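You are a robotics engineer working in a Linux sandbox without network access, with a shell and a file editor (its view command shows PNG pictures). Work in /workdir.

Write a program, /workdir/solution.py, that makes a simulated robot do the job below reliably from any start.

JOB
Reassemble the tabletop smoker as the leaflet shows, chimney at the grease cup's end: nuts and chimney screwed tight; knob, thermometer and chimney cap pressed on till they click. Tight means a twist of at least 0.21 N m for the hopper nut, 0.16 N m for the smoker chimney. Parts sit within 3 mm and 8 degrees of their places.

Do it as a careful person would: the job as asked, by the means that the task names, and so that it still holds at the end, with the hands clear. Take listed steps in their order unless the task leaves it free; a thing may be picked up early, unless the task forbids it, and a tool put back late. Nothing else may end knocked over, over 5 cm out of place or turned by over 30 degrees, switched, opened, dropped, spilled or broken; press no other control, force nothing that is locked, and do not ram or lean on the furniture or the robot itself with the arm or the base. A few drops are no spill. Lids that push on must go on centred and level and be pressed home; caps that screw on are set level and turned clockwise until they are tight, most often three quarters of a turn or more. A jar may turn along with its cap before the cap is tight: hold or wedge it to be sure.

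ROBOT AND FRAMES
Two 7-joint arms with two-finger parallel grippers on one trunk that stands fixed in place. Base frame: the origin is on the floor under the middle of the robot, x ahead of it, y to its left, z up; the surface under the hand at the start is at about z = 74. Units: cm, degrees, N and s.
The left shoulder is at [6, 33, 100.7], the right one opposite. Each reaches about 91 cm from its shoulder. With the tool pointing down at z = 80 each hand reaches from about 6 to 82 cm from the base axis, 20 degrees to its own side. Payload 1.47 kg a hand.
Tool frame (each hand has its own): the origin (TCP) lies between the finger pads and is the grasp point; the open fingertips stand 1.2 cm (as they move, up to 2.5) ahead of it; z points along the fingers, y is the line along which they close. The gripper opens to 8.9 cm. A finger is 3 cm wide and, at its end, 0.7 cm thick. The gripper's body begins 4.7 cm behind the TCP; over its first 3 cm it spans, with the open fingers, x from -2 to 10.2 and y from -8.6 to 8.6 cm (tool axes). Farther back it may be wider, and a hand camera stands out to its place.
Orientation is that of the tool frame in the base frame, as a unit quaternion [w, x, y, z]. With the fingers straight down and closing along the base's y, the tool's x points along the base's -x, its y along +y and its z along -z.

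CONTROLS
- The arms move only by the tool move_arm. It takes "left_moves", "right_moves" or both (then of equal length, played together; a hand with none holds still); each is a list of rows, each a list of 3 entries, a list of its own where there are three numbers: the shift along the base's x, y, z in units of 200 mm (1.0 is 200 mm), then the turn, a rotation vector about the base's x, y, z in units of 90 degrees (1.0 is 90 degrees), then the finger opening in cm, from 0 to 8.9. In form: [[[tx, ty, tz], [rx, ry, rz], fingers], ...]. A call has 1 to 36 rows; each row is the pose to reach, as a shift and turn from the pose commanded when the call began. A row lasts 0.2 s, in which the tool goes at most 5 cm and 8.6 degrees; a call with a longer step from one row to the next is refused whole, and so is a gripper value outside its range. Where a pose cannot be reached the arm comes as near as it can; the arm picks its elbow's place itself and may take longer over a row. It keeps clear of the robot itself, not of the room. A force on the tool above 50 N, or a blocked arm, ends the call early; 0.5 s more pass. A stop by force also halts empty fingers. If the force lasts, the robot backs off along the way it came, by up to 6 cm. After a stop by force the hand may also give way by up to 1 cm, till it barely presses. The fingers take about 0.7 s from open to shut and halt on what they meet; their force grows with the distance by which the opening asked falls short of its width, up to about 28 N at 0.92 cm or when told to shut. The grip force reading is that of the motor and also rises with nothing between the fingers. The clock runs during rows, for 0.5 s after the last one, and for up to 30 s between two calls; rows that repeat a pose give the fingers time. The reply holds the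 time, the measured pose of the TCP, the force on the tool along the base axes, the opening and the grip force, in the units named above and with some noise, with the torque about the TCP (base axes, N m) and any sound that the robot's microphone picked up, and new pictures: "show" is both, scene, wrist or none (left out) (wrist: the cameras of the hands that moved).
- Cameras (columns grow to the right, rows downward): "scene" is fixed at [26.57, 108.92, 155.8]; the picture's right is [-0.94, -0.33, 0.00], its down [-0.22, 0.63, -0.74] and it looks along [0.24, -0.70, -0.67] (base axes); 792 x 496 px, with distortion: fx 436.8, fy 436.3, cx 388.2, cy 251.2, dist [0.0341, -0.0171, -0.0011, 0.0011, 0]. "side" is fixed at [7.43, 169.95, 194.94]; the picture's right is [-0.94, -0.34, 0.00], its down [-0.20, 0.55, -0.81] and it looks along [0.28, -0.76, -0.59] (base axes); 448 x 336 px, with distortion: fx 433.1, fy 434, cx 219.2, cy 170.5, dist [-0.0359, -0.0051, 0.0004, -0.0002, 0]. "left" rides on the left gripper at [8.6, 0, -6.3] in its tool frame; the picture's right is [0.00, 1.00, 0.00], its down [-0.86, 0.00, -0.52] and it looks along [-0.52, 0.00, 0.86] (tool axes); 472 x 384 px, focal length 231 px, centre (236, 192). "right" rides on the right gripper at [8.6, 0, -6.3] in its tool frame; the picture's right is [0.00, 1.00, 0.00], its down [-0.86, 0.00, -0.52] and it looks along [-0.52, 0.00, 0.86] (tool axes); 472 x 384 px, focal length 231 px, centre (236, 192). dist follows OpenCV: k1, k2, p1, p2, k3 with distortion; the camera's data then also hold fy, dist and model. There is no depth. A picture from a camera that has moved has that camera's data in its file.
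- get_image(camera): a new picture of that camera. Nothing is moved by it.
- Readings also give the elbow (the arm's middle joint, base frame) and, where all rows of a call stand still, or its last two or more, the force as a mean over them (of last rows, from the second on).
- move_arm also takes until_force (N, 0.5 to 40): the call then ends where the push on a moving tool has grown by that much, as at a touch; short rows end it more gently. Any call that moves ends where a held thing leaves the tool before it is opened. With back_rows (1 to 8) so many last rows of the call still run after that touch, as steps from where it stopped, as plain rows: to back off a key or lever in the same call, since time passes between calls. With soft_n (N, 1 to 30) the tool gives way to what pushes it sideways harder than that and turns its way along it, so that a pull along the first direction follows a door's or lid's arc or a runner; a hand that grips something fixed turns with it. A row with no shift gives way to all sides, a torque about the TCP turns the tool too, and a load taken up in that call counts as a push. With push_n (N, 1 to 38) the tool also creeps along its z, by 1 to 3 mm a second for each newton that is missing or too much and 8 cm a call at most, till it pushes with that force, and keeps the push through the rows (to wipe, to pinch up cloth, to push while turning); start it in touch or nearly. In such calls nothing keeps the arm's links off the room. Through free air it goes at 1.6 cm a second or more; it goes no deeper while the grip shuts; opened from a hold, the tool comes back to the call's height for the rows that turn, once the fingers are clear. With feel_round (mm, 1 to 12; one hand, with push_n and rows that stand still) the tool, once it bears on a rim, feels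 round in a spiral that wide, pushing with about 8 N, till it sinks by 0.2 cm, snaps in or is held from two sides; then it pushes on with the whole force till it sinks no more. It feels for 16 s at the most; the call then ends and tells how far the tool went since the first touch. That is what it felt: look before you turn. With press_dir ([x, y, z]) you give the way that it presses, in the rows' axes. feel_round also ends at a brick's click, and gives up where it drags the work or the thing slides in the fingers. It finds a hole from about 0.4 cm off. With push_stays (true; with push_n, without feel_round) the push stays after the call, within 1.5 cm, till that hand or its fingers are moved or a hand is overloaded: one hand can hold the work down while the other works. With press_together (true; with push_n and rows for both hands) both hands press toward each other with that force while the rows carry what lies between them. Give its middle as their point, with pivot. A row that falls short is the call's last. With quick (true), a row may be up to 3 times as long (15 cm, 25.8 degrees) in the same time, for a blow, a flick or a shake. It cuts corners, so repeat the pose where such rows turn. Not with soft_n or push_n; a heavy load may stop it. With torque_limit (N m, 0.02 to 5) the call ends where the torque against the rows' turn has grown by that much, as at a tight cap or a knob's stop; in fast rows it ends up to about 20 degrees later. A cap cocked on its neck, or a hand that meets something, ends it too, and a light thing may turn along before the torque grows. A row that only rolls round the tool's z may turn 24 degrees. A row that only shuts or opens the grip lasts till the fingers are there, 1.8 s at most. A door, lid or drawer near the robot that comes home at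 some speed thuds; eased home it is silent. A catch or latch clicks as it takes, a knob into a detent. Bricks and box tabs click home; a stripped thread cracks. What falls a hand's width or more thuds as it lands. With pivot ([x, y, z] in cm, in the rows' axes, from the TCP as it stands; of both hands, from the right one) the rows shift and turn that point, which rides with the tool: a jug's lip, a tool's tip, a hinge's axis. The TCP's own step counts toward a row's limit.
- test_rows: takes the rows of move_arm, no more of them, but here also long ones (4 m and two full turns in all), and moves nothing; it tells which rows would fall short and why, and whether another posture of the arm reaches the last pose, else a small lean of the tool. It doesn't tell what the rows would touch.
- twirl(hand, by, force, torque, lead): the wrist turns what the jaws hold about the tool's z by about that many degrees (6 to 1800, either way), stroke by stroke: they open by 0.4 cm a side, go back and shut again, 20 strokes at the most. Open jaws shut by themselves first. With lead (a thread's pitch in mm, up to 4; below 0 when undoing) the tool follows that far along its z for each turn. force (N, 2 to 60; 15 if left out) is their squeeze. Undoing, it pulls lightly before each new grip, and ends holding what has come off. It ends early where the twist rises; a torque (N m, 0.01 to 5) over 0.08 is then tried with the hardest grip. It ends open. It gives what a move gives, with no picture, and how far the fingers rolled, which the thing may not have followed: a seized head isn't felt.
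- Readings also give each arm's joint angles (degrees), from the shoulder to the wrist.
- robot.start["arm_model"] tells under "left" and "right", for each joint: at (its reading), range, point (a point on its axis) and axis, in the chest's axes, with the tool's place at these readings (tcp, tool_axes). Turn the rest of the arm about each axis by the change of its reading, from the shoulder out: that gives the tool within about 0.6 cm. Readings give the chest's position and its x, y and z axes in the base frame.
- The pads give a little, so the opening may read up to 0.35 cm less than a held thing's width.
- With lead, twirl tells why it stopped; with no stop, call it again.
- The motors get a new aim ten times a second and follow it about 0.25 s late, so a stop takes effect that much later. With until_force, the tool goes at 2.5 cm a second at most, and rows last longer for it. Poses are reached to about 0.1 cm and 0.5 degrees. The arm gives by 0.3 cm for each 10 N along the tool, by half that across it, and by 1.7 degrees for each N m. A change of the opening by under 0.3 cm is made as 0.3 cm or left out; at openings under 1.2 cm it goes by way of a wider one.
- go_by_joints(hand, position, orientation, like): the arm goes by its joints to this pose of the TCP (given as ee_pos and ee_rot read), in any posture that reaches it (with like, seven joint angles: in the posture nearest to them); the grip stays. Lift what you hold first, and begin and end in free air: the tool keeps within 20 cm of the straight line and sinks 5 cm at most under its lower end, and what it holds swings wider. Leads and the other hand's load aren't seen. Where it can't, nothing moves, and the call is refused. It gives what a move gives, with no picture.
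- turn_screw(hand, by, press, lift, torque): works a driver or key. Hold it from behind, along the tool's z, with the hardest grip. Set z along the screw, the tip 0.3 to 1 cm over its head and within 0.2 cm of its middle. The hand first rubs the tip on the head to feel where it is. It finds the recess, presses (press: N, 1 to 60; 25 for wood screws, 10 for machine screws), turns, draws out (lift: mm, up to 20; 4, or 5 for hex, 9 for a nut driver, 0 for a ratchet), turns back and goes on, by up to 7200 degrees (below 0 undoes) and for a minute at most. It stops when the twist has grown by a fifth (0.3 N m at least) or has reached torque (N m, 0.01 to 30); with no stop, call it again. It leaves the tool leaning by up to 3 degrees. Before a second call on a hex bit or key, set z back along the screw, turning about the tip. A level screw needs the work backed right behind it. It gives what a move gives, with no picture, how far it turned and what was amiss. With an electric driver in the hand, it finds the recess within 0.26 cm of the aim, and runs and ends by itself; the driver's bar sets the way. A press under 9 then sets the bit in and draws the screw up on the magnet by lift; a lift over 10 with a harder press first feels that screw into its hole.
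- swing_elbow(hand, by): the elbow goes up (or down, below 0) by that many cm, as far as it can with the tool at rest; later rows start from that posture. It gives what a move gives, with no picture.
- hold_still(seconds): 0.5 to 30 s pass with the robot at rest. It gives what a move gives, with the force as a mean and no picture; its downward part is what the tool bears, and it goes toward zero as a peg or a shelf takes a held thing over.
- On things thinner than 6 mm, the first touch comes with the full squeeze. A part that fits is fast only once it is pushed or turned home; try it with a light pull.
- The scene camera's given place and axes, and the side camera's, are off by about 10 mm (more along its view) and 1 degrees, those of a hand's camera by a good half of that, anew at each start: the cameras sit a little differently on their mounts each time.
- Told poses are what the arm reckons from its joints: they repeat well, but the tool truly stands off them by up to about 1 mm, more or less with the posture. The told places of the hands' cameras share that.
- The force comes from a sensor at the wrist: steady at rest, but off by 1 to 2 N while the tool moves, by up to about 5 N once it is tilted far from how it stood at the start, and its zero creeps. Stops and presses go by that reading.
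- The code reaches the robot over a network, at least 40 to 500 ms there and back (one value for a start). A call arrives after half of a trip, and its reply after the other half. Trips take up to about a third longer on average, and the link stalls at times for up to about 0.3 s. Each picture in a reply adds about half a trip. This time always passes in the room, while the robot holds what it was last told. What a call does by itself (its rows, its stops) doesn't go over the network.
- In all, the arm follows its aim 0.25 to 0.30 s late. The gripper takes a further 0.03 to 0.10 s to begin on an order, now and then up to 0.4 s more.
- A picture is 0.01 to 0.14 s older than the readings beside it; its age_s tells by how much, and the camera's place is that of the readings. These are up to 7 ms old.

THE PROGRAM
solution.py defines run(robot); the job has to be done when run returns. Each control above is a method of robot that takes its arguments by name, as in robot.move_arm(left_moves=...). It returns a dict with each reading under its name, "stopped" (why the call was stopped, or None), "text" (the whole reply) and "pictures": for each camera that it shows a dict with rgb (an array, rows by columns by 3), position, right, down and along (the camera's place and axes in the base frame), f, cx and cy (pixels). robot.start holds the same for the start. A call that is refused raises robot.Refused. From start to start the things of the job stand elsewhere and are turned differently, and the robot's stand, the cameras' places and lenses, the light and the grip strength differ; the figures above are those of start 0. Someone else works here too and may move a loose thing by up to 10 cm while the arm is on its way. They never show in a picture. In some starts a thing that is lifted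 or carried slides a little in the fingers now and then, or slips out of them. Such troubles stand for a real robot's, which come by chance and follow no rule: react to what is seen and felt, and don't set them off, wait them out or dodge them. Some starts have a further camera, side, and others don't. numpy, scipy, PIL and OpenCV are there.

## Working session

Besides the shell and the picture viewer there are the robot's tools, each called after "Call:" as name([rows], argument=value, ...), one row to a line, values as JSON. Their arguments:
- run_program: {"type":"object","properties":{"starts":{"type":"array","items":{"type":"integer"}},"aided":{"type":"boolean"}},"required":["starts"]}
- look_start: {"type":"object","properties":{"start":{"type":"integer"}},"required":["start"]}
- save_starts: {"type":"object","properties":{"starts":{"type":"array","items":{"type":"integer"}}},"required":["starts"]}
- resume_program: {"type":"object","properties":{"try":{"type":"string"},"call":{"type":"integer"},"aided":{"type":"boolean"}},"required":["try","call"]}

Start 0 reads:
time_s: 0.0
left_ee_pos: [38.39, 7.8, 111.02]
left_ee_rot: [0.0, 0.0, 1.0, 0.0]
left_wrist_force: [0.0, 0.0, 0.0]
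left_wrist_torque: [0.0, 0.0, 0.0]
left_opening: 8.88
left_gripper_force: 0.0
left_joint angles: [39.7, -12.7, -1.6, 106.8, -0.4, 85.8, -141.8]
left_elbow: [5.09, 34.0, 130.41]
right_ee_pos: [36.97, -27.86, 109.66]
right_ee_rot: [0.0, 0.001, 1.0, 0.0]
right_wrist_force: [0.0, 0.0, 0.0]
right_wrist_torque: [0.0, 0.0, 0.0]
right_opening: 8.88
right_gripper_force: 0.1
right_joint angles: [72.7, -46.8, -38.8, 122.6, -27.4, 96.4, -139.4]
right_elbow: [3.61, -51.71, 123.69]
chest position: [-0.0, -0.01, 100.71]
chest axes: [[1.0, -0.0002, 0.0], [0.0002, 1.0, 0.0], [0.0, 0.0, 1.0]]
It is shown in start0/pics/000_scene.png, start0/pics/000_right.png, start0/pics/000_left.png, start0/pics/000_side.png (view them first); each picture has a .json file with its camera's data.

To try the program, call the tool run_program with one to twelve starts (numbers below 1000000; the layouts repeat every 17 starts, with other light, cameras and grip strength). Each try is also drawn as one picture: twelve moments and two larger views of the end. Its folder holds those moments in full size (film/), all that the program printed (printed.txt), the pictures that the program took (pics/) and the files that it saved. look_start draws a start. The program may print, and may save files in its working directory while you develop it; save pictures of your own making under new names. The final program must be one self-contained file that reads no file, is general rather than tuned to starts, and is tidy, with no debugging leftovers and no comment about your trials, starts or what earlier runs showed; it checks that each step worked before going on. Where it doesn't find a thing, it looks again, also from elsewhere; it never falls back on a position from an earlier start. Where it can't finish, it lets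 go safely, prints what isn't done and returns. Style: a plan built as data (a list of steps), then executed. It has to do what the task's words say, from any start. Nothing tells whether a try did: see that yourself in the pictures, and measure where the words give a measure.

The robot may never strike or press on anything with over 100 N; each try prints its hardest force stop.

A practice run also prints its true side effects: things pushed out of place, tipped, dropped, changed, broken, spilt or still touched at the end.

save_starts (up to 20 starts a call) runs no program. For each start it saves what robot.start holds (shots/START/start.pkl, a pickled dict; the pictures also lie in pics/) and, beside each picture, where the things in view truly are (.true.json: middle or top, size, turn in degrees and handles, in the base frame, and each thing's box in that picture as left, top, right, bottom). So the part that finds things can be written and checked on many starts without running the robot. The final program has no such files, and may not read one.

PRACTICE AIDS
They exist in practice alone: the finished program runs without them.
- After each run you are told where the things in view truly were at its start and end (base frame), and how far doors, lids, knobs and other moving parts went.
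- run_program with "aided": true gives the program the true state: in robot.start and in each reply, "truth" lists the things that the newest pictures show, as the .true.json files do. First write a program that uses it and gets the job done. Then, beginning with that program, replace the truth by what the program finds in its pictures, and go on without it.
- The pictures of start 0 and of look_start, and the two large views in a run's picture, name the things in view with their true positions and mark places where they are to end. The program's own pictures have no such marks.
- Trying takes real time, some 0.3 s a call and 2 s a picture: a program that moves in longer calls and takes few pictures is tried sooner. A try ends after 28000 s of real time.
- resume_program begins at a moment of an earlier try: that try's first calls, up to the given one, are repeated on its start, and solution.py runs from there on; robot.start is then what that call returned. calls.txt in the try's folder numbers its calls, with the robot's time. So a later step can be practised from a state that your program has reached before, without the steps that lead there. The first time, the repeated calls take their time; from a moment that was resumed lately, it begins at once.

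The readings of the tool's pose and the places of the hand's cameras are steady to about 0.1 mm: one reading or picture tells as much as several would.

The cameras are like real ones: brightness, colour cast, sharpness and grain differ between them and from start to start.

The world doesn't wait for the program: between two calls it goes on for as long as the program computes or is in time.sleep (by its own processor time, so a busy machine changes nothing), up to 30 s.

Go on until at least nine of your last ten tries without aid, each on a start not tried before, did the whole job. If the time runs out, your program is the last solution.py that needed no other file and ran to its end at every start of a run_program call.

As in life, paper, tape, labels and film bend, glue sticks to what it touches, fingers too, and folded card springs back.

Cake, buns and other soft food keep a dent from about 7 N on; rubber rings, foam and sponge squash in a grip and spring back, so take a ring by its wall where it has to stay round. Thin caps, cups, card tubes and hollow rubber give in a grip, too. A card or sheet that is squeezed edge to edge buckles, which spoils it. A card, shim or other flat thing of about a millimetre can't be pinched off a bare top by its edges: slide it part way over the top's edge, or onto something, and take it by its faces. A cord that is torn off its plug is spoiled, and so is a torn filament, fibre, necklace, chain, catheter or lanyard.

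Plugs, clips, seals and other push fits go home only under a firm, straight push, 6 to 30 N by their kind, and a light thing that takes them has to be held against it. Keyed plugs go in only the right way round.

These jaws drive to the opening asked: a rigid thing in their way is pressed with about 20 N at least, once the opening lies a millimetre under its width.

```bash
cd /workdir; ls -laR . | head -60; cat start0/pics/*.json; nproc; free -g; python3 -c "import cv2, numpy, scipy; print(cv2.__version__, numpy.__version__, scipy.__version__)"
```

```text
.:
total 16
drwxr-xr-x  4 agent agent 4096 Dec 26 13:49 .
drwxr-xr-x 22 root  root  4096 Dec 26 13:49 ..
drwxr-xr-x  2 agent agent 4096 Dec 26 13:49 pics
drwxr-xr-x  3 agent agent 4096 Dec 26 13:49 start0

./pics:
total 8
drwxr-xr-x 2 agent agent 4096 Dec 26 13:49 .
drwxr-xr-x 4 agent agent 4096 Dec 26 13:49 ..

./start0:
total 12
drwxr-xr-x 3 agent agent 4096 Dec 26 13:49 .
drwxr-xr-x 4 agent agent 4096 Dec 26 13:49 ..
drwxr-xr-x 2 agent agent 4096 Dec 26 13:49 pics

./start0/pics:
total 1392
drwxr-xr-x 2 agent agent   4096 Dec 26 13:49 .
drwxr-xr-x 3 agent agent   4096 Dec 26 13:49 ..
-rw-r--r-- 1 agent agent    192 Jan  1  1970 000_left.json
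-rw-r--r-- 1 agent agent 276340 Jan  1  1970 000_left.png
-rw-r--r-- 1 agent agent    195 Jan  1  1970 000_right.json
-rw-r--r-- 1 agent agent 298314 Jan  1  1970 000_right.png
-rw-r--r-- 1 agent agent    275 Jan  1  1970 000_scene.json
-rw-r--r-- 1 agent agent 577567 Jan  1  1970 000_scene.png
-rw-r--r-- 1 agent agent    277 Jan  1  1970 000_side.json
-rw-r--r-- 1 agent agent 240245 Jan  1  1970 000_side.png
{"position": [29.78, 7.76, 117.31], "right": [-0.0006, 1.0, -0.0011], "down": [0.855, 0.0011, 0.5185], "along": [0.5185, -0.0006, -0.855], "f": 231.3, "cx": 236.0, "cy": 192.0, "age_s": 0.131}{"position": [28.32, -27.85, 115.88], "right": [0.0011, 1.0, -0.0014], "down": [0.8559, -0.0002, 0.5173], "along": [0.5173, -0.0018, -0.8559], "f": 231.3, "cx": 236.0, "cy": 192.0, "age_s": 0.14}{"position": [26.57, 108.92, 155.8], "right": [-0.9446, -0.3282, 0.0], "down": [-0.2193, 0.6312, -0.744], "along": [0.2442, -0.7028, -0.6682], "f": 436.8, "cx": 388.2, "cy": 251.2, "fy": 436.3, "dist": [0.0341, -0.0171, -0.0011, 0.0011, 0], "model": "radial", "age_s": 0.135}{"position": [7.43, 169.95, 194.94], "right": [-0.9403, -0.3404, 0.0], "down": [-0.2003, 0.5531, -0.8087], "along": [0.2753, -0.7604, -0.5882], "f": 433.1, "cx": 219.2, "cy": 170.5, "fy": 434.0, "dist": [-0.0359, -0.0051, 0.0004, -0.0002, 0], "model": "radial", "age_s": 0.111}2
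               total        used        free      shared  buff/cache   available
Mem:               3           0           3           0           0           3
Swap:              0           0           0
4.12.0 2.3.5 1.16.1
```

View /workdir/start0/pics/000_scene.png

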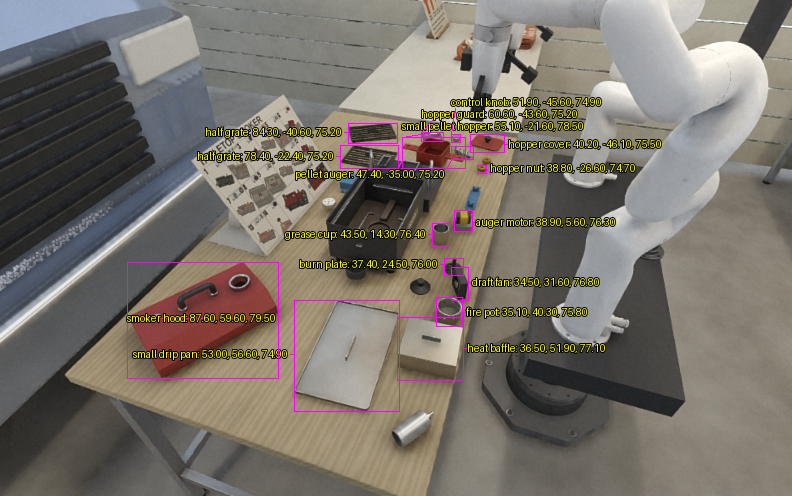

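View /workdir/start0/pics/000_right.png

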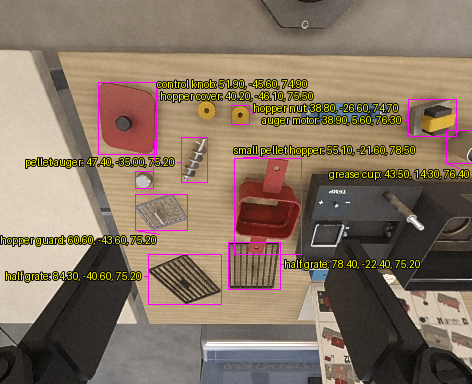

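View /workdir/start0/pics/000_left.png

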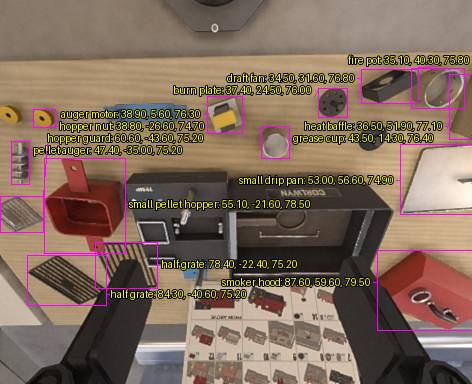

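View /workdir/start0/pics/000_side.png

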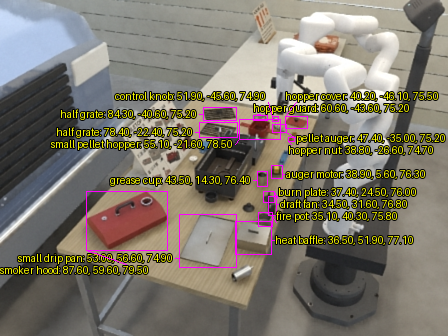

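Call:
save_starts(starts=[0,1,2,3,4,5,6,7,8,9,10,11,12,13,14,15,16])

```text
shots/0: start.pkl, pics/000_scene.true.json, pics/000_right.true.json, pics/000_left.true.json, pics/000_side.true.json
shots/1: start.pkl, pics/000_scene.true.json, pics/000_right.true.json, pics/000_left.true.json, pics/000_side.true.json
shots/2: start.pkl, pics/000_scene.true.json, pics/000_right.true.json, pics/000_left.true.json, pics/000_side.true.json
shots/3: start.pkl, pics/000_scene.true.json, pics/000_right.true.json, pics/000_left.true.json, pics/000_side.true.json
shots/4: start.pkl, pics/000_scene.true.json, pics/000_right.true.json, pics/000_left.true.json, pics/000_side.true.json
shots/5: start.pkl, pics/000_scene.true.json, pics/000_right.true.json, pics/000_left.true.json, pics/000_side.true.json
shots/6: start.pkl, pics/000_scene.true.json, pics/000_right.true.json, pics/000_left.true.json, pics/000_side.true.json
shots/7: start.pkl, pics/000_scene.true.json, pics/000_right.true.json, pics/000_left.true.json, pics/000_side.true.json
shots/8: start.pkl, pics/000_scene.true.json, pics/000_right.true.json, pics/000_left.true.json, pics/000_side.true.json
shots/9: start.pkl, pics/000_scene.true.json, pics/000_right.true.json, pics/000_left.true.json, pics/000_side.true.json
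shots/10: start.pkl, pics/000_scene.true.json, pics/000_right.true.json, pics/000_left.true.json, pics/000_side.true.json
shots/11: start.pkl, pics/000_scene.true.json, pics/000_right.true.json, pics/000_left.true.json, pics/000_side.true.json
shots/12: start.pkl, pics/000_scene.true.json, pics/000_right.true.json, pics/000_left.true.json, pics/000_side.true.json
shots/13: start.pkl, pics/000_scene.true.json, pics/000_right.true.json, pics/000_left.true.json, pics/000_side.true.json
shots/14: start.pkl, pics/000_scene.true.json, pics/000_right.true.json, pics/000_left.true.json, pics/000_side.true.json
shots/15: start.pkl, pics/000_scene.true.json, pics/000_right.true.json, pics/000_left.true.json, pics/000_side.true.json
shots/16: start.pkl, pics/000_scene.true.json, pics/000_right.true.json, pics/000_left.true.json, pics/000_side.true.json
```

```bash
cd /workdir; ls -R shots/0; cat shots/0/pics/000_scene.true.json; echo; python3 -c "
import pickle
d=pickle.load(open('shots/0/start.pkl','rb'))
for k,v in d.items():
    if k=='pictures':
        for c,p in v.items(): print(c,{a:(b if a!='rgb' else b.shape) for a,b in p.items()})
    else: print(k,':',v)
"
```

```text
shots/0:
pics
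start.pkl

shots/0/pics:
000_left.json
000_left.png
000_left.true.json
000_right.json
000_right.png
000_right.true.json
000_scene.json
000_scene.png
000_scene.true.json
000_side.json
000_side.png
000_side.true.json
{"time_s": 0.0, "things": [{"name": "pellet auger", "centre": [47.4, -35.0, 75.2], "size": [9.9, 2.5, 2.5], "yaw": 153.0, "tilt": 0, "foot_top_z": [74.0, 76.5], "box": [451, 146, 473, 159]}, {"name": "auger motor", "centre": [38.9, 5.6, 76.3], "size": [4.6, 5.0, 4.6], "yaw": -162.0, "tilt": 0, "foot_top_z": [74.0, 78.6], "box": [454, 210, 472, 231]}, {"name": "draft fan", "centre": [34.5, 31.6, 76.8], "size": [5.6, 2.0, 5.6], "yaw": -61.0, "tilt": 0, "foot_top_z": [74.0, 79.6], "box": [451, 267, 468, 300]}, {"name": "small pellet hopper", "centre": [55.1, -21.6, 78.5], "size": [11.0, 21.6, 9.1], "yaw": -97.0, "tilt": 0, "foot_top_z": [74.0, 83.1], "box": [402, 137, 465, 168]}, {"name": "hopper guard", "centre": [60.6, -43.6, 75.2], "size": [9.4, 7.4, 2.4], "yaw": 112.0, "tilt": 0, "foot_top_z": [74.0, 76.4], "box": [421, 132, 443, 141]}, {"name": "hopper cover", "centre": [40.2, -46.1, 75.5], "size": [11.2, 9.2, 3.1], "yaw": 168.0, "tilt": 0, "foot_top_z": [74.0, 77.1], "box": [470, 134, 504, 152]}, {"name": "fire pot", "centre": [35.1, 40.3, 75.8], "size": [5.6, 5.6, 3.6], "yaw": -143.0, "tilt": 0, "foot_top_z": [74.0, 77.6], "box": [436, 297, 462, 326]}, {"name": "burn plate", "centre": [37.4, 24.5, 76.0], "size": [4.9, 4.9, 4.0], "yaw": -95.0, "tilt": 0, "foot_top_z": [74.0, 78.0], "box": [444, 258, 463, 275]}, {"name": "heat baffle", "centre": [36.5, 51.9, 77.1], "size": [12.0, 10.0, 6.3], "yaw": -176.0, "tilt": 0, "foot_top_z": [74.0, 80.3], "box": [397, 317, 463, 380]}, {"name": "small drip pan", "centre": [53.0, 56.6, 74.9], "size": [25.3, 15.6, 1.9], "yaw":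 -86.0, "tilt": 0, "foot_top_z": [74.0, 75.9], "box": [294, 300, 399, 411]}, {"name": "half grate", "centre": [78.4, -22.4, 75.2], "size": [12.6, 17.5, 2.4], "yaw": -89.0, "tilt": 0, "foot_top_z": [74.0, 76.4], "box": [340, 145, 398, 168]}, {"name": "half grate", "centre": [84.3, -40.6, 75.2], "size": [12.6, 17.5, 2.4], "yaw": -60.0, "tilt": 0, "foot_top_z": [74.0, 76.4], "box": [348, 123, 397, 143]}, {"name": "grease cup", "centre": [43.5, 14.3, 76.4], "size": [4.4, 4.4, 4.8], "yaw": 67.0, "tilt": 0, "foot_top_z": [74.0, 78.8], "box": [432, 223, 449, 246]}, {"name": "smoker hood", "centre": [87.6, 59.6, 79.5], "size": [26.6, 18.6, 10.9], "yaw": 59.0, "tilt": 0, "foot_top_z": [74.0, 84.9], "handles": [[87.6, 59.6, 84.0]], "box": [127, 262, 278, 378]}, {"name": "control knob", "centre": [51.9, -45.6, 74.9], "size": [3.0, 3.0, 1.8], "yaw": 175.0, "tilt": 0, "foot_top_z": [74.0, 75.8], "box": [451, 134, 460, 142]}, {"name": "hopper nut", "centre": [38.8, -26.6, 74.7], "size": [2.9, 2.9, 1.5], "yaw": -100.0, "tilt": 0, "foot_top_z": [74.0, 75.5], "box": [477, 165, 486, 173]}]}
stopped : None
text : time_s: 0.0
left_ee_pos: [38.39, 7.8, 111.02]
left_ee_rot: [0.0, 0.0, 1.0, 0.0]
left_wrist_force: [0.0, 0.0, 0.0]
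left_wrist_torque: [0.0, 0.0, 0.0]
left_opening: 8.88
left_gripper_force: 0.0
left_joint angles: [39.7, -12.7, -1.6, 106.8, -0.4, 85.8, -141.8]
left_elbow: [5.09, 34.0, 130.41]
right_ee_pos: [36.97, -27.86, 109.66]
right_ee_rot: [0.0, 0.001, 1.0, 0.0]
right_wrist_force: [0.0, 0.0, 0.0]
right_wrist_torque: [0.0, 0.0, 0.0]
right_opening: 8.88
right_gripper_force: 0.1
right_joint angles: [72.7, -46.8, -38.8, 122.6, -27.4, 96.4, -139.4]
right_elbow: [3.61, -51.71, 123.69]
chest position: [-0.0, -0.01, 100.71]
chest axes: [[1.0, -0.0002, 0.0], [0.0002, 1.0, 0.0], [0.0, 0.0, 1.0]]
time_s : 0.0
left_ee_pos : [38.39, 7.8, 111.02]
left_ee_rot : [0.0, 0.0, 1.0, 0.0]
left_wrist_force : [0.0, 0.0, 0.0]
left_wrist_torque : [0.0, 0.0, 0.0]
left_opening : 8.88
left_gripper_force : 0.0
left_joint angles : [39.7, -12.7, -1.6, 106.8, -0.4, 85.8, -141.8]
left_elbow : [5.09, 34.0, 130.41]
right_ee_pos : [36.97, -27.86, 109.66]
right_ee_rot : [0.0, 0.001, 1.0, 0.0]
right_wrist_force : [0.0, 0.0, 0.0]
right_wrist_torque : [0.0, 0.0, 0.0]
right_opening : 8.88
right_gripper_force : 0.1
right_joint angles : [72.7, -46.8, -38.8, 122.6, -27.4, 96.4, -139.4]
right_elbow : [3.61, -51.71, 123.69]
chest position : [-0.0, -0.01, 100.71]
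chest axes : [[1.0, -0.0002, 0.0], [0.0002, 1.0, 0.0], [0.0, 0.0, 1.0]]
scene {'position': array([ 26.57, 108.92, 155.8 ]), 'right': array([-0.9446, -0.3282,  0.    ]), 'down': array([-0.2193,  0.6312, -0.744 ]), 'along': array([ 0.2442, -0.7028, -0.6682]), 'f': 436.8, 'cx': 388.2, 'cy': 251.2, 'fy': 436.3, 'dist': array([ 0.0341, -0.0171, -0.0011,  0.0011,  0.    ]), 'model': 'radial', 'age_s': 0.135, 'rgb': (496, 792, 3)}
right {'position': array([ 28.32, -27.85, 115.88]), 'right': array([ 0.0011,  1.    , -0.0014]), 'down': array([ 8.559e-01, -2.000e-04,  5.173e-01]), 'along': array([ 0.5173, -0.0018, -0.8559]), 'f': 231.3, 'cx': 236.0, 'cy': 192.0, 'age_s': 0.14, 'rgb': (384, 472, 3)}
left {'position': array([ 29.78,   7.76, 117.31]), 'right': array([-6.0e-04,  1.0e+00, -1.1e-03]), 'down': array([0.855 , 0.0011, 0.5185]), 'along': array([ 5.185e-01, -6.000e-04, -8.550e-01]), 'f': 231.3, 'cx': 236.0, 'cy': 192.0, 'age_s': 0.131, 'rgb': (384, 472, 3)}
side {'position': array([  7.43, 169.95, 194.94]), 'right': array([-0.9403, -0.3404,  0.    ]), 'down': array([-0.2003,  0.5531, -0.8087]), 'along': array([ 0.2753, -0.7604, -0.5882]), 'f': 433.1, 'cx': 219.2, 'cy': 170.5, 'fy': 434.0, 'dist': array([-0.0359, -0.0051,  0.0004, -0.0002,  0.    ]), 'model': 'radial', 'age_s': 0.111, 'rgb': (336, 448, 3)}
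arm_model : {'left': {'at': [39.72, -12.69, -1.61, 106.83, -0.36, 85.81, -141.8], 'range': [[-175.0, 175.0], [-116.0, 118.0], [-175.0, 175.0], [-3.0, 181.0], [-175.0, 175.0], [-95.0, 178.0], [-175.0, 175.0]], 'point': [[6.0, 33.0, 0.0], [6.0, 33.0, 0.0], [1.05, 37.11, 28.58], [5.08, 33.96, 29.74], [32.41, 12.54, 34.99], [32.41, 12.54, 34.99], [38.39, 7.84, 25.3]], 'axis': [[0.0, 0.0, -1.0], [0.639, 0.7692, 0.0], [0.169, -0.1404, -0.9756], [0.6176, 0.7865, -0.0062], [-0.7841, 0.6164, 0.0722], [0.618, 0.7862, 0.0], [-0.0007, 0.0006, 1.0]], 'slides': [False, False, False, False, False, False, False], 'tcp': [38.4, 7.83, 10.32], 'tool_axes': [[-1.0, -0.0006, -0.0007], [-0.0006, 1.0, -0.0006], [0.0007, -0.0006, -1.0]]}, 'right': {'at': [72.69, -46.81, -38.83, 122.56, -27.39, 96.38, -139.38], 'range': [[-175.0, 175.0], [-116.0, 118.0], [-175.0, 175.0], [-3.0, 181.0], [-175.0, 175.0], [-95.0, 178.0], [-175.0, 175.0]], 'point': [[6.0, -33.0, 0.0], [6.0, -33.0, 0.0], [-0.36, -53.39, 20.05], [3.62, -51.7, 23.04], [31.22, -32.77, 33.65], [31.22, -32.77, 33.65], [36.99, -27.83, 23.94]], 'axis': [[0.0, 0.0, 1.0], [-0.9547, 0.2976, 0.0], [-0.217, -0.696, 0.6845], [-0.6159, 0.6416, 0.4572], [0.7551, 0.6463, 0.1102], [-0.6503, 0.7597, -0.0001], [-0.0006, -0.0007, -1.0]], 'slides': [False, False, False, False, False, False, False], 'tcp': [36.98, -27.84, 8.97], 'tool_axes': [[-1.0, 0.001, 0.0006], [0.001, 1.0, -0.0007], [-0.0006, -0.0007, -1.0]]}}
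```

```bash
cd /workdir; mkdir -p v tools; python3 -c "
import cv2,numpy as np,json,glob
for s in range(17):
    names={}
    for c in ['scene','left','right','side']:
        try: t=json.load(open(f'shots/{s}/pics/000_{c}.true.json'))
        except: continue
        for th in t['things']:
            names[(th['name'],tuple(th['centre']))]=th
    print('== start',s)
    for k,th in sorted(names.items()):
        print('  ',th['name'],th['centre'],th['size'],th['yaw'],th['tilt'],{a:b for a,b in th.items() if a not in ('name','centre','size','yaw','tilt','box','foot_top_z')})
" | head -150
python3 -c "
import cv2
im=cv2.imread('/workdir/shots/0/pics/000_scene.png')
cv2.imwrite('/workdir/v/a.png',cv2.resize(im[70:470,100:540],None,fx=3,fy=3,interpolation=cv2.INTER_CUBIC))
"
```

```text
== start 0
   auger motor [38.9, 5.6, 76.3] [4.6, 5.0, 4.6] -162.0 0 {}
   burn plate [37.4, 24.5, 76.0] [4.9, 4.9, 4.0] -95.0 0 {}
   control knob [51.9, -45.6, 74.9] [3.0, 3.0, 1.8] 175.0 0 {}
   draft fan [34.5, 31.6, 76.8] [5.6, 2.0, 5.6] -61.0 0 {}
   fire pot [35.1, 40.3, 75.8] [5.6, 5.6, 3.6] -143.0 0 {}
   grease cup [43.5, 14.3, 76.4] [4.4, 4.4, 4.8] 67.0 0 {}
   half grate [78.4, -22.4, 75.2] [12.6, 17.5, 2.4] -89.0 0 {}
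   half grate [84.3, -40.6, 75.2] [12.6, 17.5, 2.4] -60.0 0 {}
   heat baffle [36.5, 51.9, 77.1] [12.0, 10.0, 6.3] -176.0 0 {}
   hopper cover [40.2, -46.1, 75.5] [11.2, 9.2, 3.1] 168.0 0 {}
   hopper guard [60.6, -43.6, 75.2] [9.4, 7.4, 2.4] 112.0 0 {}
   hopper nut [38.8, -26.6, 74.7] [2.9, 2.9, 1.5] -100.0 0 {}
   pellet auger [47.4, -35.0, 75.2] [9.9, 2.5, 2.5] 153.0 0 {}
   small drip pan [53.0, 56.6, 74.9] [25.3, 15.6, 1.9] -86.0 0 {}
   small pellet hopper [55.1, -21.6, 78.5] [11.0, 21.6, 9.1] -97.0 0 {}
   smoker hood [87.6, 59.6, 79.5] [26.6, 18.6, 10.9] 59.0 0 {'handles': [[87.6, 59.6, 84.0]]}
== start 1
   auger motor [38.3, 5.4, 76.3] [4.6, 5.0, 4.6] -118.0 0 {}
   burn plate [28.7, 14.3, 76.0] [4.9, 4.9, 4.0] -122.0 0 {}
   control knob [30.3, -53.4, 74.9] [3.0, 3.0, 1.8] 73.0 0 {}
   draft fan [28.5, -13.4, 76.8] [5.6, 2.0, 5.6] -159.0 0 {}
   fire pot [35.8, 34.6, 75.8] [5.6, 5.6, 3.6] 59.0 0 {}
   grease cup [31.0, 23.8, 76.4] [4.4, 4.4, 4.8] -104.0 0 {}
   half grate [78.9, -49.7, 75.2] [12.6, 17.5, 2.4] 75.0 0 {}
   half grate [83.8, -27.7, 75.2] [12.6, 17.5, 2.4] -21.0 0 {}
   heat baffle [34.8, 49.5, 77.1] [12.0, 10.0, 6.3] -80.0 0 {}
   hopper cover [44.7, -45.0, 75.5] [11.2, 9.2, 3.1] 110.0 0 {}
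   hopper guard [61.3, -41.4, 75.2] [9.4, 7.4, 2.4] 14.0 0 {}
   hopper nut [30.7, -33.8, 74.7] [2.9, 2.9, 1.5] -161.0 0 {}
   pellet auger [30.9, 0.1, 75.2] [9.9, 2.5, 2.5] 106.0 0 {}
   small drip pan [54.7, 49.9, 74.9] [25.3, 15.6, 1.9] -98.0 0 {}
   small pellet hopper [51.1, -27.5, 78.5] [11.0, 21.6, 9.1] -89.0 0 {}
   smoker hood [83.0, 50.4, 79.5] [26.6, 18.6, 10.9] 12.0 0 {'handles': [[83.0, 50.4, 84.0]]}
== start 2
   auger motor [49.6, -2.4, 76.3] [4.6, 5.0, 4.6] 27.0 0 {}
   burn plate [37.8, 12.7, 76.0] [4.9, 4.9, 4.0] 72.0 0 {}
   control knob [42.7, 4.8, 74.9] [3.0, 3.0, 1.8] 53.0 0 {}
   draft fan [44.0, -22.2, 76.8] [5.6, 2.0, 5.6] -77.0 0 {}
   fire pot [47.2, 32.9, 75.8] [5.6, 5.6, 3.6] 73.0 0 {}
   grease cup [47.2, 24.2, 76.4] [4.4, 4.4, 4.8] -173.0 0 {}
   half grate [80.9, -23.6, 75.2] [12.6, 17.5, 2.4] -90.0 0 {}
   half grate [85.1, -42.7, 75.2] [12.6, 17.5, 2.4] 5.0 0 {}
   heat baffle [44.8, 47.7, 77.1] [12.0, 10.0, 6.3] 85.0 0 {}
   hopper cover [44.2, -37.9, 75.5] [11.2, 9.2, 3.1] 99.0 0 {}
   hopper guard [65.5, -40.0, 75.2] [9.4, 7.4, 2.4] 118.0 0 {}
   hopper nut [38.4, -21.1, 74.7] [2.9, 2.9, 1.5] -3.0 0 {}
   pellet auger [46.0, -10.7, 75.6] [9.9, 2.5, 2.5] 1.0 5 {}
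   small drip pan [62.8, 55.2, 74.9] [25.3, 15.6, 1.9] -79.0 0 {}
   small pellet hopper [58.6, -21.6, 78.5] [11.0, 21.6, 9.1] -94.0 0 {}
   smoker hood [93.1, 52.3, 79.5] [26.6, 18.6, 10.9] -163.0 0 {'handles': [[93.1, 52.3, 84.0]]}
== start 3
   auger motor [39.8, 9.3, 76.3] [4.6, 5.0, 4.6] -150.0 0 {}
   burn plate [42.8, 18.9, 76.0] [4.9, 4.9, 4.0] 113.0 0 {}
   control knob [41.2, -46.0, 74.9] [3.0, 3.0, 1.8] -90.0 0 {}
   draft fan [47.3, -7.8, 76.8] [5.6, 2.0, 5.6] 153.0 0 {}
   fire pot [46.4, 31.0, 75.8] [5.6, 5.6, 3.6] -110.0 0 {}
   grease cup [50.1, 10.3, 76.4] [4.4, 4.4, 4.8] 81.0 0 {}
   half grate [84.5, -52.0, 75.2] [12.6, 17.5, 2.4] -45.0 0 {}
   half grate [89.9, -30.9, 75.2] [12.6, 17.5, 2.4] -74.0 0 {}
   heat baffle [60.5, 36.3, 77.1] [12.0, 10.0, 6.3] 85.0 0 {}
   hopper cover [46.6, -56.4, 75.5] [11.2, 9.2, 3.1] -8.0 0 {}
   hopper guard [63.0, -48.5, 75.2] [9.4, 7.4, 2.4] -79.0 0 {}
   hopper nut [44.8, -33.9, 74.7] [2.9, 2.9, 1.5] -14.0 0 {}
   pellet auger [44.2, -19.3, 75.6] [9.9, 2.5, 2.5] -20.0 11 {}
   small drip pan [62.8, 57.1, 74.9] [25.3, 15.6, 1.9] -89.0 0 {}
   small pellet hopper [59.9, -32.7, 78.5] [11.0, 21.6, 9.1] -98.0 0 {}
   smoker hood [92.7, 46.8, 79.5] [26.6, 18.6, 10.9] -157.0 0 {'handles': [[92.7, 46.8, 84.0]]}
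== start 4
   auger motor [30.2, -3.5, 76.3] [4.6, 5.0, 4.6] -177.0 0 {}
   burn plate [31.7, 31.3, 76.0] [4.9, 4.9, 4.0] -167.0 0 {}
   control knob [40.6, -37.9, 74.9] [3.0, 3.0, 1.8] -151.0 0 {}
   draft fan [36.0, 2.4, 76.8] [5.6, 2.0, 5.6] 12.0 0 {}
   fire pot [32.1, 22.1, 75.8] [5.6, 5.6, 3.6] -155.0 0 {}
   grease cup [32.7, 9.7, 76.4] [4.4, 4.4, 4.8] 129.0 0 {}
   half grate [75.6, -27.1, 75.2] [12.6, 17.5, 2.4] -97.0 0 {}
   half grate [79.3, -44.4, 75.2] [12.6, 17.5, 2.4] -89.0 0 {}
   heat baffle [32.9, 43.8, 77.1] [12.0, 10.0, 6.3] -88.0 0 {}
   hopper cover [38.7, -50.1, 75.5] [11.2, 9.2, 3.1] -57.0 0 {}
   hopper guard [62.8, -44.4, 75.2] [9.4, 7.4, 2.4] -70.0 0 {}
   hopper nut [33.5, -25.2, 74.7] [2.9, 2.9, 1.5] 88.0 0 {}
   pellet auger [27.8, -18.0, 75.2] [9.9, 2.5, 2.5] 106.0 0 {}
   small drip pan [48.9, 50.4, 74.9] [25.3, 15.6, 1.9] -90.0 0 {}
   small pellet hopper [50.3, -27.5, 78.5] [11.0, 21.6, 9.1] -91.0 0 {}
   smoker hood [80.6, 49.2, 79.5] [26.6, 18.6, 10.9] -73.0 0 {'handles': [[80.6, 49.2, 84.0]]}
== start 5
   auger motor [33.6, 9.4, 76.3] [4.6, 5.0, 4.6] -74.0 0 {}
   burn plate [22.9, 17.4, 76.0] [4.9, 4.9, 4.0] -90.0 0 {}
   control knob [43.0, -33.8, 74.9] [3.0, 3.0, 1.8] -142.0 0 {}
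   draft fan [26.1, 7.0, 76.8] [5.6, 2.0, 5.6] 100.0 0 {}
   fire pot [27.5, 34.6, 75.8] [5.6, 5.6, 3.6] -51.0 0 {}
   grease cup [33.4, 24.1, 76.4] [4.4, 4.4, 4.8] -88.0 0 {}
   half grate [66.3, -23.3, 75.2] [12.6, 17.5, 2.4] -101.0 0 {}
   half grate [75.1, -42.8, 75.2] [12.6, 17.5, 2.4] -59.0 0 {}
   heat baffle [28.3, 50.7, 77.1] [12.0, 10.0, 6.3] -90.0 0 {}
   hopper cover [30.7, -38.1, 75.5] [11.2, 9.2, 3.1] 129.0 0 {}
   hopper guard [53.0, -41.8, 75.2] [9.4, 7.4, 2.4] -84.0 0 {}
   hopper nut [22.6, -11.5, 74.7] [2.9, 2.9, 1.5] 174.0 0 {}
   pellet auger [31.6, -7.5, 75.5] [9.9, 2.5, 2.5] 57.0 7 {}
   small drip pan [47.9, 57.4, 74.9] [25.3, 15.6, 1.9] -92.0 0 {}
   small pellet hopper [42.9, -21.8, 78.5] [11.0, 21.6, 9.1] -86.0 0 {}
   smoker hood [74.5, 57.9, 79.5] [26.6, 18.6, 10.9] 47.0 0 {'handles': [[74.5, 57.9, 84.0]]}
== start 6
   auger motor [38.1, 3.1, 76.3] [4.6, 5.0, 4.6] -70.0 0 {}
   burn plate [28.2, 11.5, 76.0] [4.9, 4.9, 4.0] -24.0 0 {}
   control knob [35.5, -56.3, 74.9] [3.0, 3.0, 1.8] 10.0 0 {}
   draft fan [39.4, 17.3, 76.8] [5.6, 2.0, 5.6] 111.0 0 {}
   fire pot [36.7, 28.3, 75.8] [5.6, 5.6, 3.6] -61.0 0 {}
   grease cup [35.0, 10.5, 76.4] [4.4, 4.4, 4.8] -90.0 0 {}
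   half grate [71.2, -32.5, 75.2] [12.6, 17.5, 2.4] -90.0 0 {}
   half grate [72.0, -50.7, 75.2] [12.6, 17.5, 2.4] 124.0 0 {}
   heat baffle [35.5, 40.1, 77.1] [12.0, 10.0, 6.3] -89.0 0 {}
   hopper cover [41.0, -46.7, 75.5] [11.2, 9.2, 3.1] -92.0 0 {}
   hopper guard [52.8, -50.5, 75.2] [9.4, 7.4, 2.4] -81.0 0 {}
   hopper nut [30.1, -43.5, 74.7] [2.9, 2.9, 1.5] -88.0 0 {}
   pellet auger [33.7, -6.9, 75.2] [9.9, 2.5, 2.5] -22.0 0 {}
   small drip pan [53.4, 44.7, 74.9] [25.3, 15.6, 1.9] -87.0 0 {}
   small pellet hopper [48.2, -30.9, 78.5] [11.0, 21.6, 9.1] -95.0 0 {}
   smoker hood [79.6, 51.3, 79.5] [26.6, 18.6, 10.9] 160.0 0 {'handles': [[79.6, 51.3, 84.0]]}
== start 7
   auger motor [35.9, 2.6, 76.3] [4.6, 5.0, 4.6] -43.0 0 {}
   burn plate [39.9, -13.6, 76.0] [4.9, 4.9, 4.0] 95.0 0 {}
   control knob [38.1, -52.5, 74.9] [3.0, 3.0, 1.8] -78.0 0 {}
   draft fan [39.0, 32.4, 76.8] [5.6, 2.0, 5.6] -19.0 0 {}
   fire pot [29.5, 28.8, 75.8] [5.6, 5.6, 3.6] 48.0 0 {}
   grease cup [37.4, 15.7, 76.4] [4.4, 4.4, 4.8] 157.0 0 {}
   half grate [76.3, -28.2, 75.2] [12.6, 17.5, 2.4] -97.0 0 {}
   half grate [82.4, -47.7, 75.2] [12.6, 17.5, 2.4] -19.0 0 {}
   heat baffle [34.9, 42.0, 77.1] [12.0, 10.0, 6.3] -91.0 0 {}
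   hopper cover [44.4, -42.7, 75.5] [11.2, 9.2, 3.1] -89.0 0 {}
   hopper guard [56.9, -51.1, 75.2] [9.4, 7.4, 2.4] -135.0 0 {}
   hopper nut [29.8, -22.3, 74.7] [2.9, 2.9, 1.5] 133.0 0 {}
   pellet auger [33.5, -13.5, 76.0] [9.9, 2.5, 2.5] -90.0 0 {}
   small drip pan [54.6, 52.7, 74.9] [25.3, 15.6, 1.9] -88.0 0 {}
   small pellet hopper [49.7, -26.6, 78.5] [11.0, 21.6, 9.1] -97.0 0 {}
   smoker hood [80.1, 47.9, 79.5] [26.6, 18.6, 10.9] -177.0 0 {'handles': [[80.1, 47.9, 84.0]]}
== start 8
   auger motor [37.8, 1.0, 76.3] [4.6, 5.0, 4.6] -56.0 0 {}
   burn plate [31.3, 14.6, 76.0] [4.9, 4.9, 4.0] 71.0 0 {}
   control knob [50.0, -55.4, 74.9] [3.0, 3.0, 1.8] -96.0 0 {}
   draft fan [44.6, -17.4, 76.8] [5.6, 2.0, 5.6] -11.0 0 {}
   fire pot [40.8, 29.8, 75.8] [5.6, 5.6, 3.6] 94.0 0 {}
   grease cup [39.7, 20.6, 76.4] [4.4, 4.4, 4.8] -107.0 0 {}
   half grate [77.6, -26.7, 75.2] [12.6, 17.5, 2.4] -94.0 0 {}
   half grate [80.1, -46.0, 75.2] [12.6, 17.5, 2.4] -40.0 0 {}
   heat baffle [39.1, 44.0, 77.1] [12.0, 10.0, 6.3] 14.0 0 {}
   hopper cover [49.4, -41.5, 75.5] [11.2, 9.2, 3.1] -65.0 0 {}
   hopper guard [61.6, -40.8, 75.2] [9.4, 7.4, 2.4] 89.0 0 {}
   hopper nut [35.1, -27.0, 74.7] [2.9, 2.9, 1.5] -42.0 0 {}
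   pellet auger [35.1, -10.7, 75.5] [9.9, 2.5, 2.5] 175.0 12 {}Exception ignored on flushing sys.stdout:
BrokenPipeError: [Errno 32] Broken pipe
```

View /workdir/v/a.png

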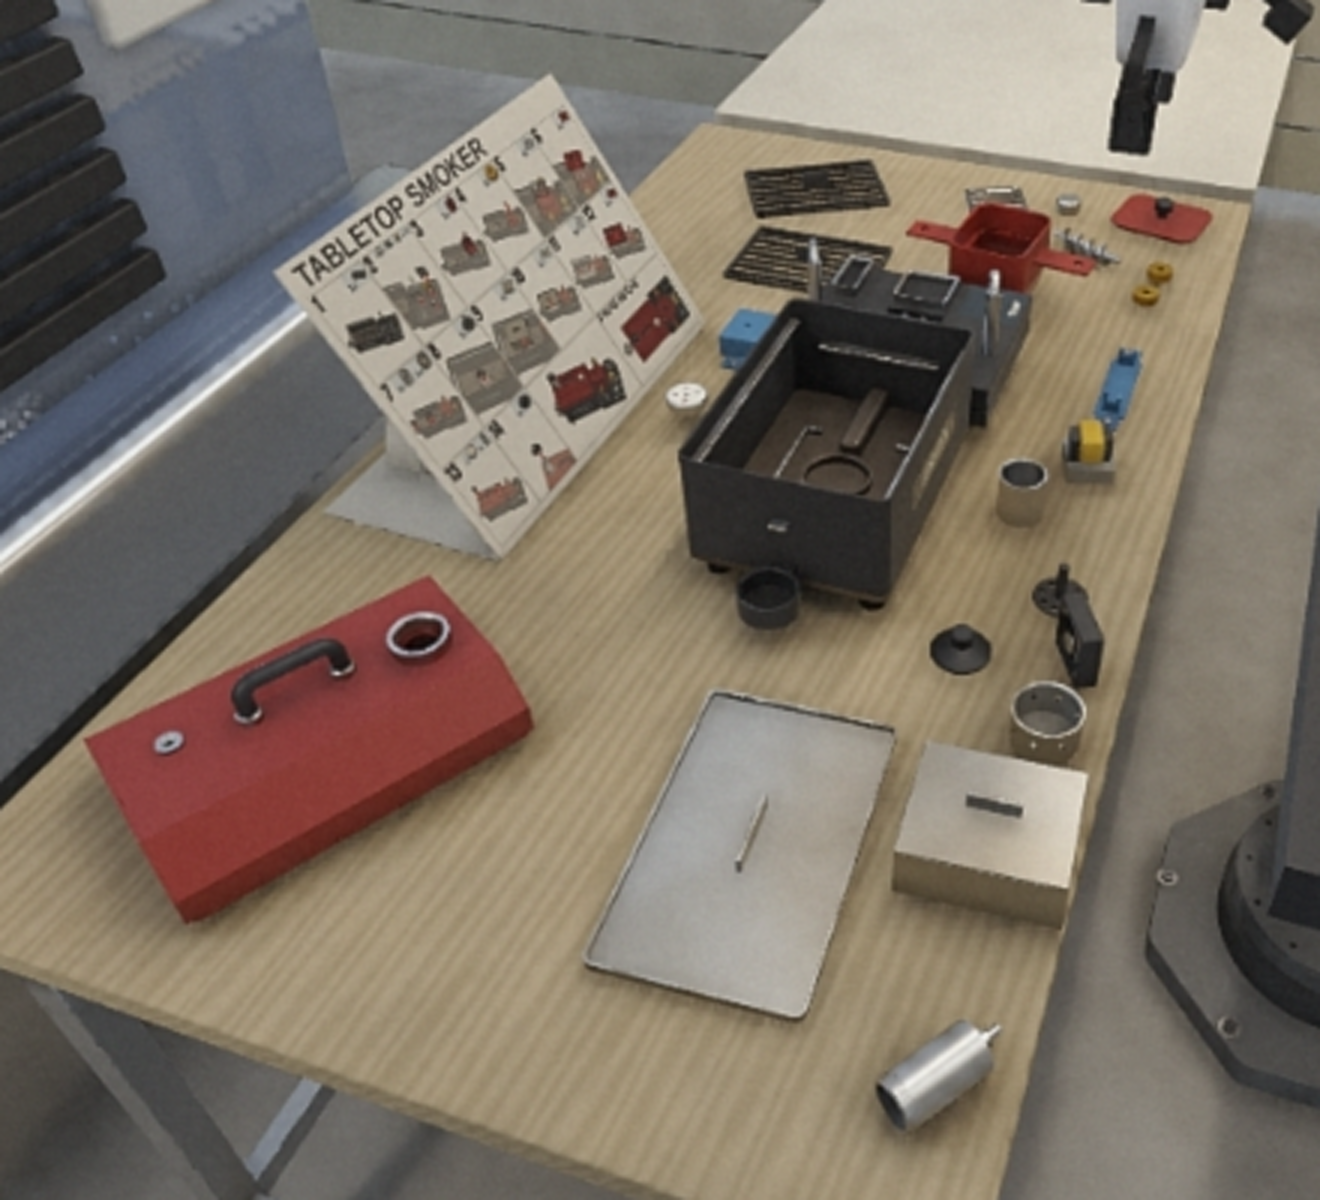

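```bash
cd /workdir; cat > tools/mont.py <<'E'
import cv2,numpy as np,sys
def mont(ims,cols,out,scale=1.0):
    ims=[cv2.imread(i) if isinstance(i,str) else i for i in ims]
    if scale!=1: ims=[cv2.resize(i,None,fx=scale,fy=scale,interpolation=cv2.INTER_CUBIC if scale>1 else cv2.INTER_AREA) for i in ims]
    h=max(i.shape[0] for i in ims); w=max(i.shape[1] for i in ims)
    rows=(len(ims)+cols-1)//cols
    M=np.zeros((rows*h,cols*w,3),np.uint8)
    for k,i in enumerate(ims):
        if i.ndim==2: i=cv2.cvtColor(i,cv2.COLOR_GRAY2BGR)
        M[(k//cols)*h:(k//cols)*h+i.shape[0],(k%cols)*w:(k%cols)*w+i.shape[1]]=i
    cv2.imwrite(out,M)
if __name__=='__main__':
    mont(sys.argv[4:],int(sys.argv[2]),sys.argv[1],float(sys.argv[3]))
E
python3 tools/mont.py v/a.png 2 1 shots/{1,2,3,4,5,6}/pics/000_scene.png;python3 tools/mont.py v/b.png 4 1 shots/{1,2,3,4,5,6}/pics/000_{right,left}.png
python3 -c "
import pickle
for s in range(17):
    d=pickle.load(open(f'shots/{s}/start.pkl','rb'))
    print(s,d['left_ee_pos'],d['right_ee_pos'],d['chest position'],list(d['pictures']),d['pictures']['scene']['position'],d['pictures']['scene']['f'],d['pictures']['scene']['rgb'].shape,d['pictures']['left']['f'],d['pictures']['left']['rgb'].shape)
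"
```

```text
0 [38.39, 7.8, 111.02] [36.97, -27.86, 109.66] [-0.0, -0.01, 100.71] ['scene', 'right', 'left', 'side'] [ 26.57 108.92 155.8 ] 436.8 (496, 792, 3) 231.3 (384, 472, 3)
1 [36.35, 14.65, 110.03] [39.47, -24.08, 107.4] [0.0, -0.0, 100.69] ['scene', 'right', 'left', 'side'] [ 25.4  -95.1  152.27] 511.7 (496, 792, 3) 231.3 (384, 472, 3)
2 [43.41, 16.07, 102.68] [41.27, -20.91, 108.24] [0.01, 0.01, 100.7] ['scene', 'right', 'left', 'side'] [ 95.2  -78.33 159.33] 408.7 (496, 792, 3) 231.3 (384, 472, 3)
3 [45.58, 8.25, 104.92] [38.36, -25.89, 106.68] [-0.02, -0.0, 100.71] ['scene', 'right', 'left', 'side'] [  89.75 -119.71  182.6 ] 577.6 (496, 792, 3) 231.3 (384, 472, 3)
4 [44.16, 13.84, 103.18] [38.63, -25.47, 109.85] [-0.01, -0.01, 100.69] ['scene', 'right', 'left', 'side'] [156.56 -27.58 190.67] 642.4 (496, 792, 3) 231.3 (384, 472, 3)
5 [36.12, 15.16, 109.92] [42.86, -17.39, 106.59] [-0.01, -0.0, 100.7] ['scene', 'right', 'left', 'side'] [  7.89  97.22 170.59] 480.4 (496, 792, 3) 231.3 (384, 472, 3)
6 [46.24, 2.16, 107.71] [44.58, -33.97, 102.67] [-0.02, -0.02, 100.68] ['scene', 'right', 'left', 'side'] [ 117.34 -102.39  181.64] 559.8 (496, 792, 3) 231.3 (384, 472, 3)
7 [44.27, 13.56, 105.74] [47.84, -31.34, 103.17] [0.0, -0.0, 100.7] ['scene', 'right', 'left', 'side'] [  5.83 135.14 169.31] 665.6 (496, 792, 3) 231.3 (384, 472, 3)
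8 [37.26, 12.09, 111.41] [36.2, -14.97, 112.66] [-0.02, -0.01, 100.7] ['scene', 'right', 'left', 'side'] [  2.61 117.32 190.21] 570.7 (496, 792, 3) 231.3 (384, 472, 3)
9 [38.85, 5.07, 106.71] [40.05, -23.1, 107.25] [0.0, 0.01, 100.68] ['scene', 'right', 'left', 'side'] [115.95  47.05 178.32] 513.5 (496, 792, 3) 231.3 (384, 472, 3)
10 [37.01, 12.93, 109.16] [43.35, -16.19, 102.41] [0.02, 0.02, 100.7] ['scene', 'right', 'left', 'side'] [109.62  56.05 187.33] 557.9 (496, 792, 3) 231.3 (384, 472, 3)
11 [38.78, 5.52, 110.15] [43.64, -34.42, 104.96] [-0.01, 0.0, 100.69] ['scene', 'right', 'left', 'side'] [  6.53  85.24 163.7 ] 538.4 (496, 792, 3) 231.3 (384, 472, 3)
12 [34.27, 19.06, 110.64] [38.27, -8.25, 110.75] [-0.01, -0.01, 100.7] ['scene', 'right', 'left', 'side'] [ 23.02 -75.13 168.64] 481.7 (496, 792, 3) 231.3 (384, 472, 3)
13 [42.72, 17.81, 106.55] [42.1, -19.3, 102.17] [-0.01, -0.01, 100.69] ['scene', 'right', 'left', 'side'] [142.51  57.31 204.87] 650.5 (496, 792, 3) 231.3 (384, 472, 3)
14 [37.68, 10.87, 109.81] [33.11, -20.91, 112.27] [0.01, 0.0, 100.71] ['scene', 'right', 'left', 'side'] [ 69.44 -99.2  150.74] 473.2 (496, 792, 3) 231.3 (384, 472, 3)
15 [50.17, 6.09, 110.33] [38.16, -26.1, 111.92] [-0.01, -0.01, 100.7] ['scene', 'right', 'left', 'side'] [ 21.11 -95.96 150.7 ] 505.6 (496, 792, 3) 231.3 (384, 472, 3)
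16 [39.06, 2.9, 107.34] [44.89, -42.83, 109.68] [-0.0, -0.01, 100.71] ['scene', 'right', 'left', 'side'] [134.77  56.34 167.71] 542.7 (496, 792, 3) 231.3 (384, 472, 3)
```

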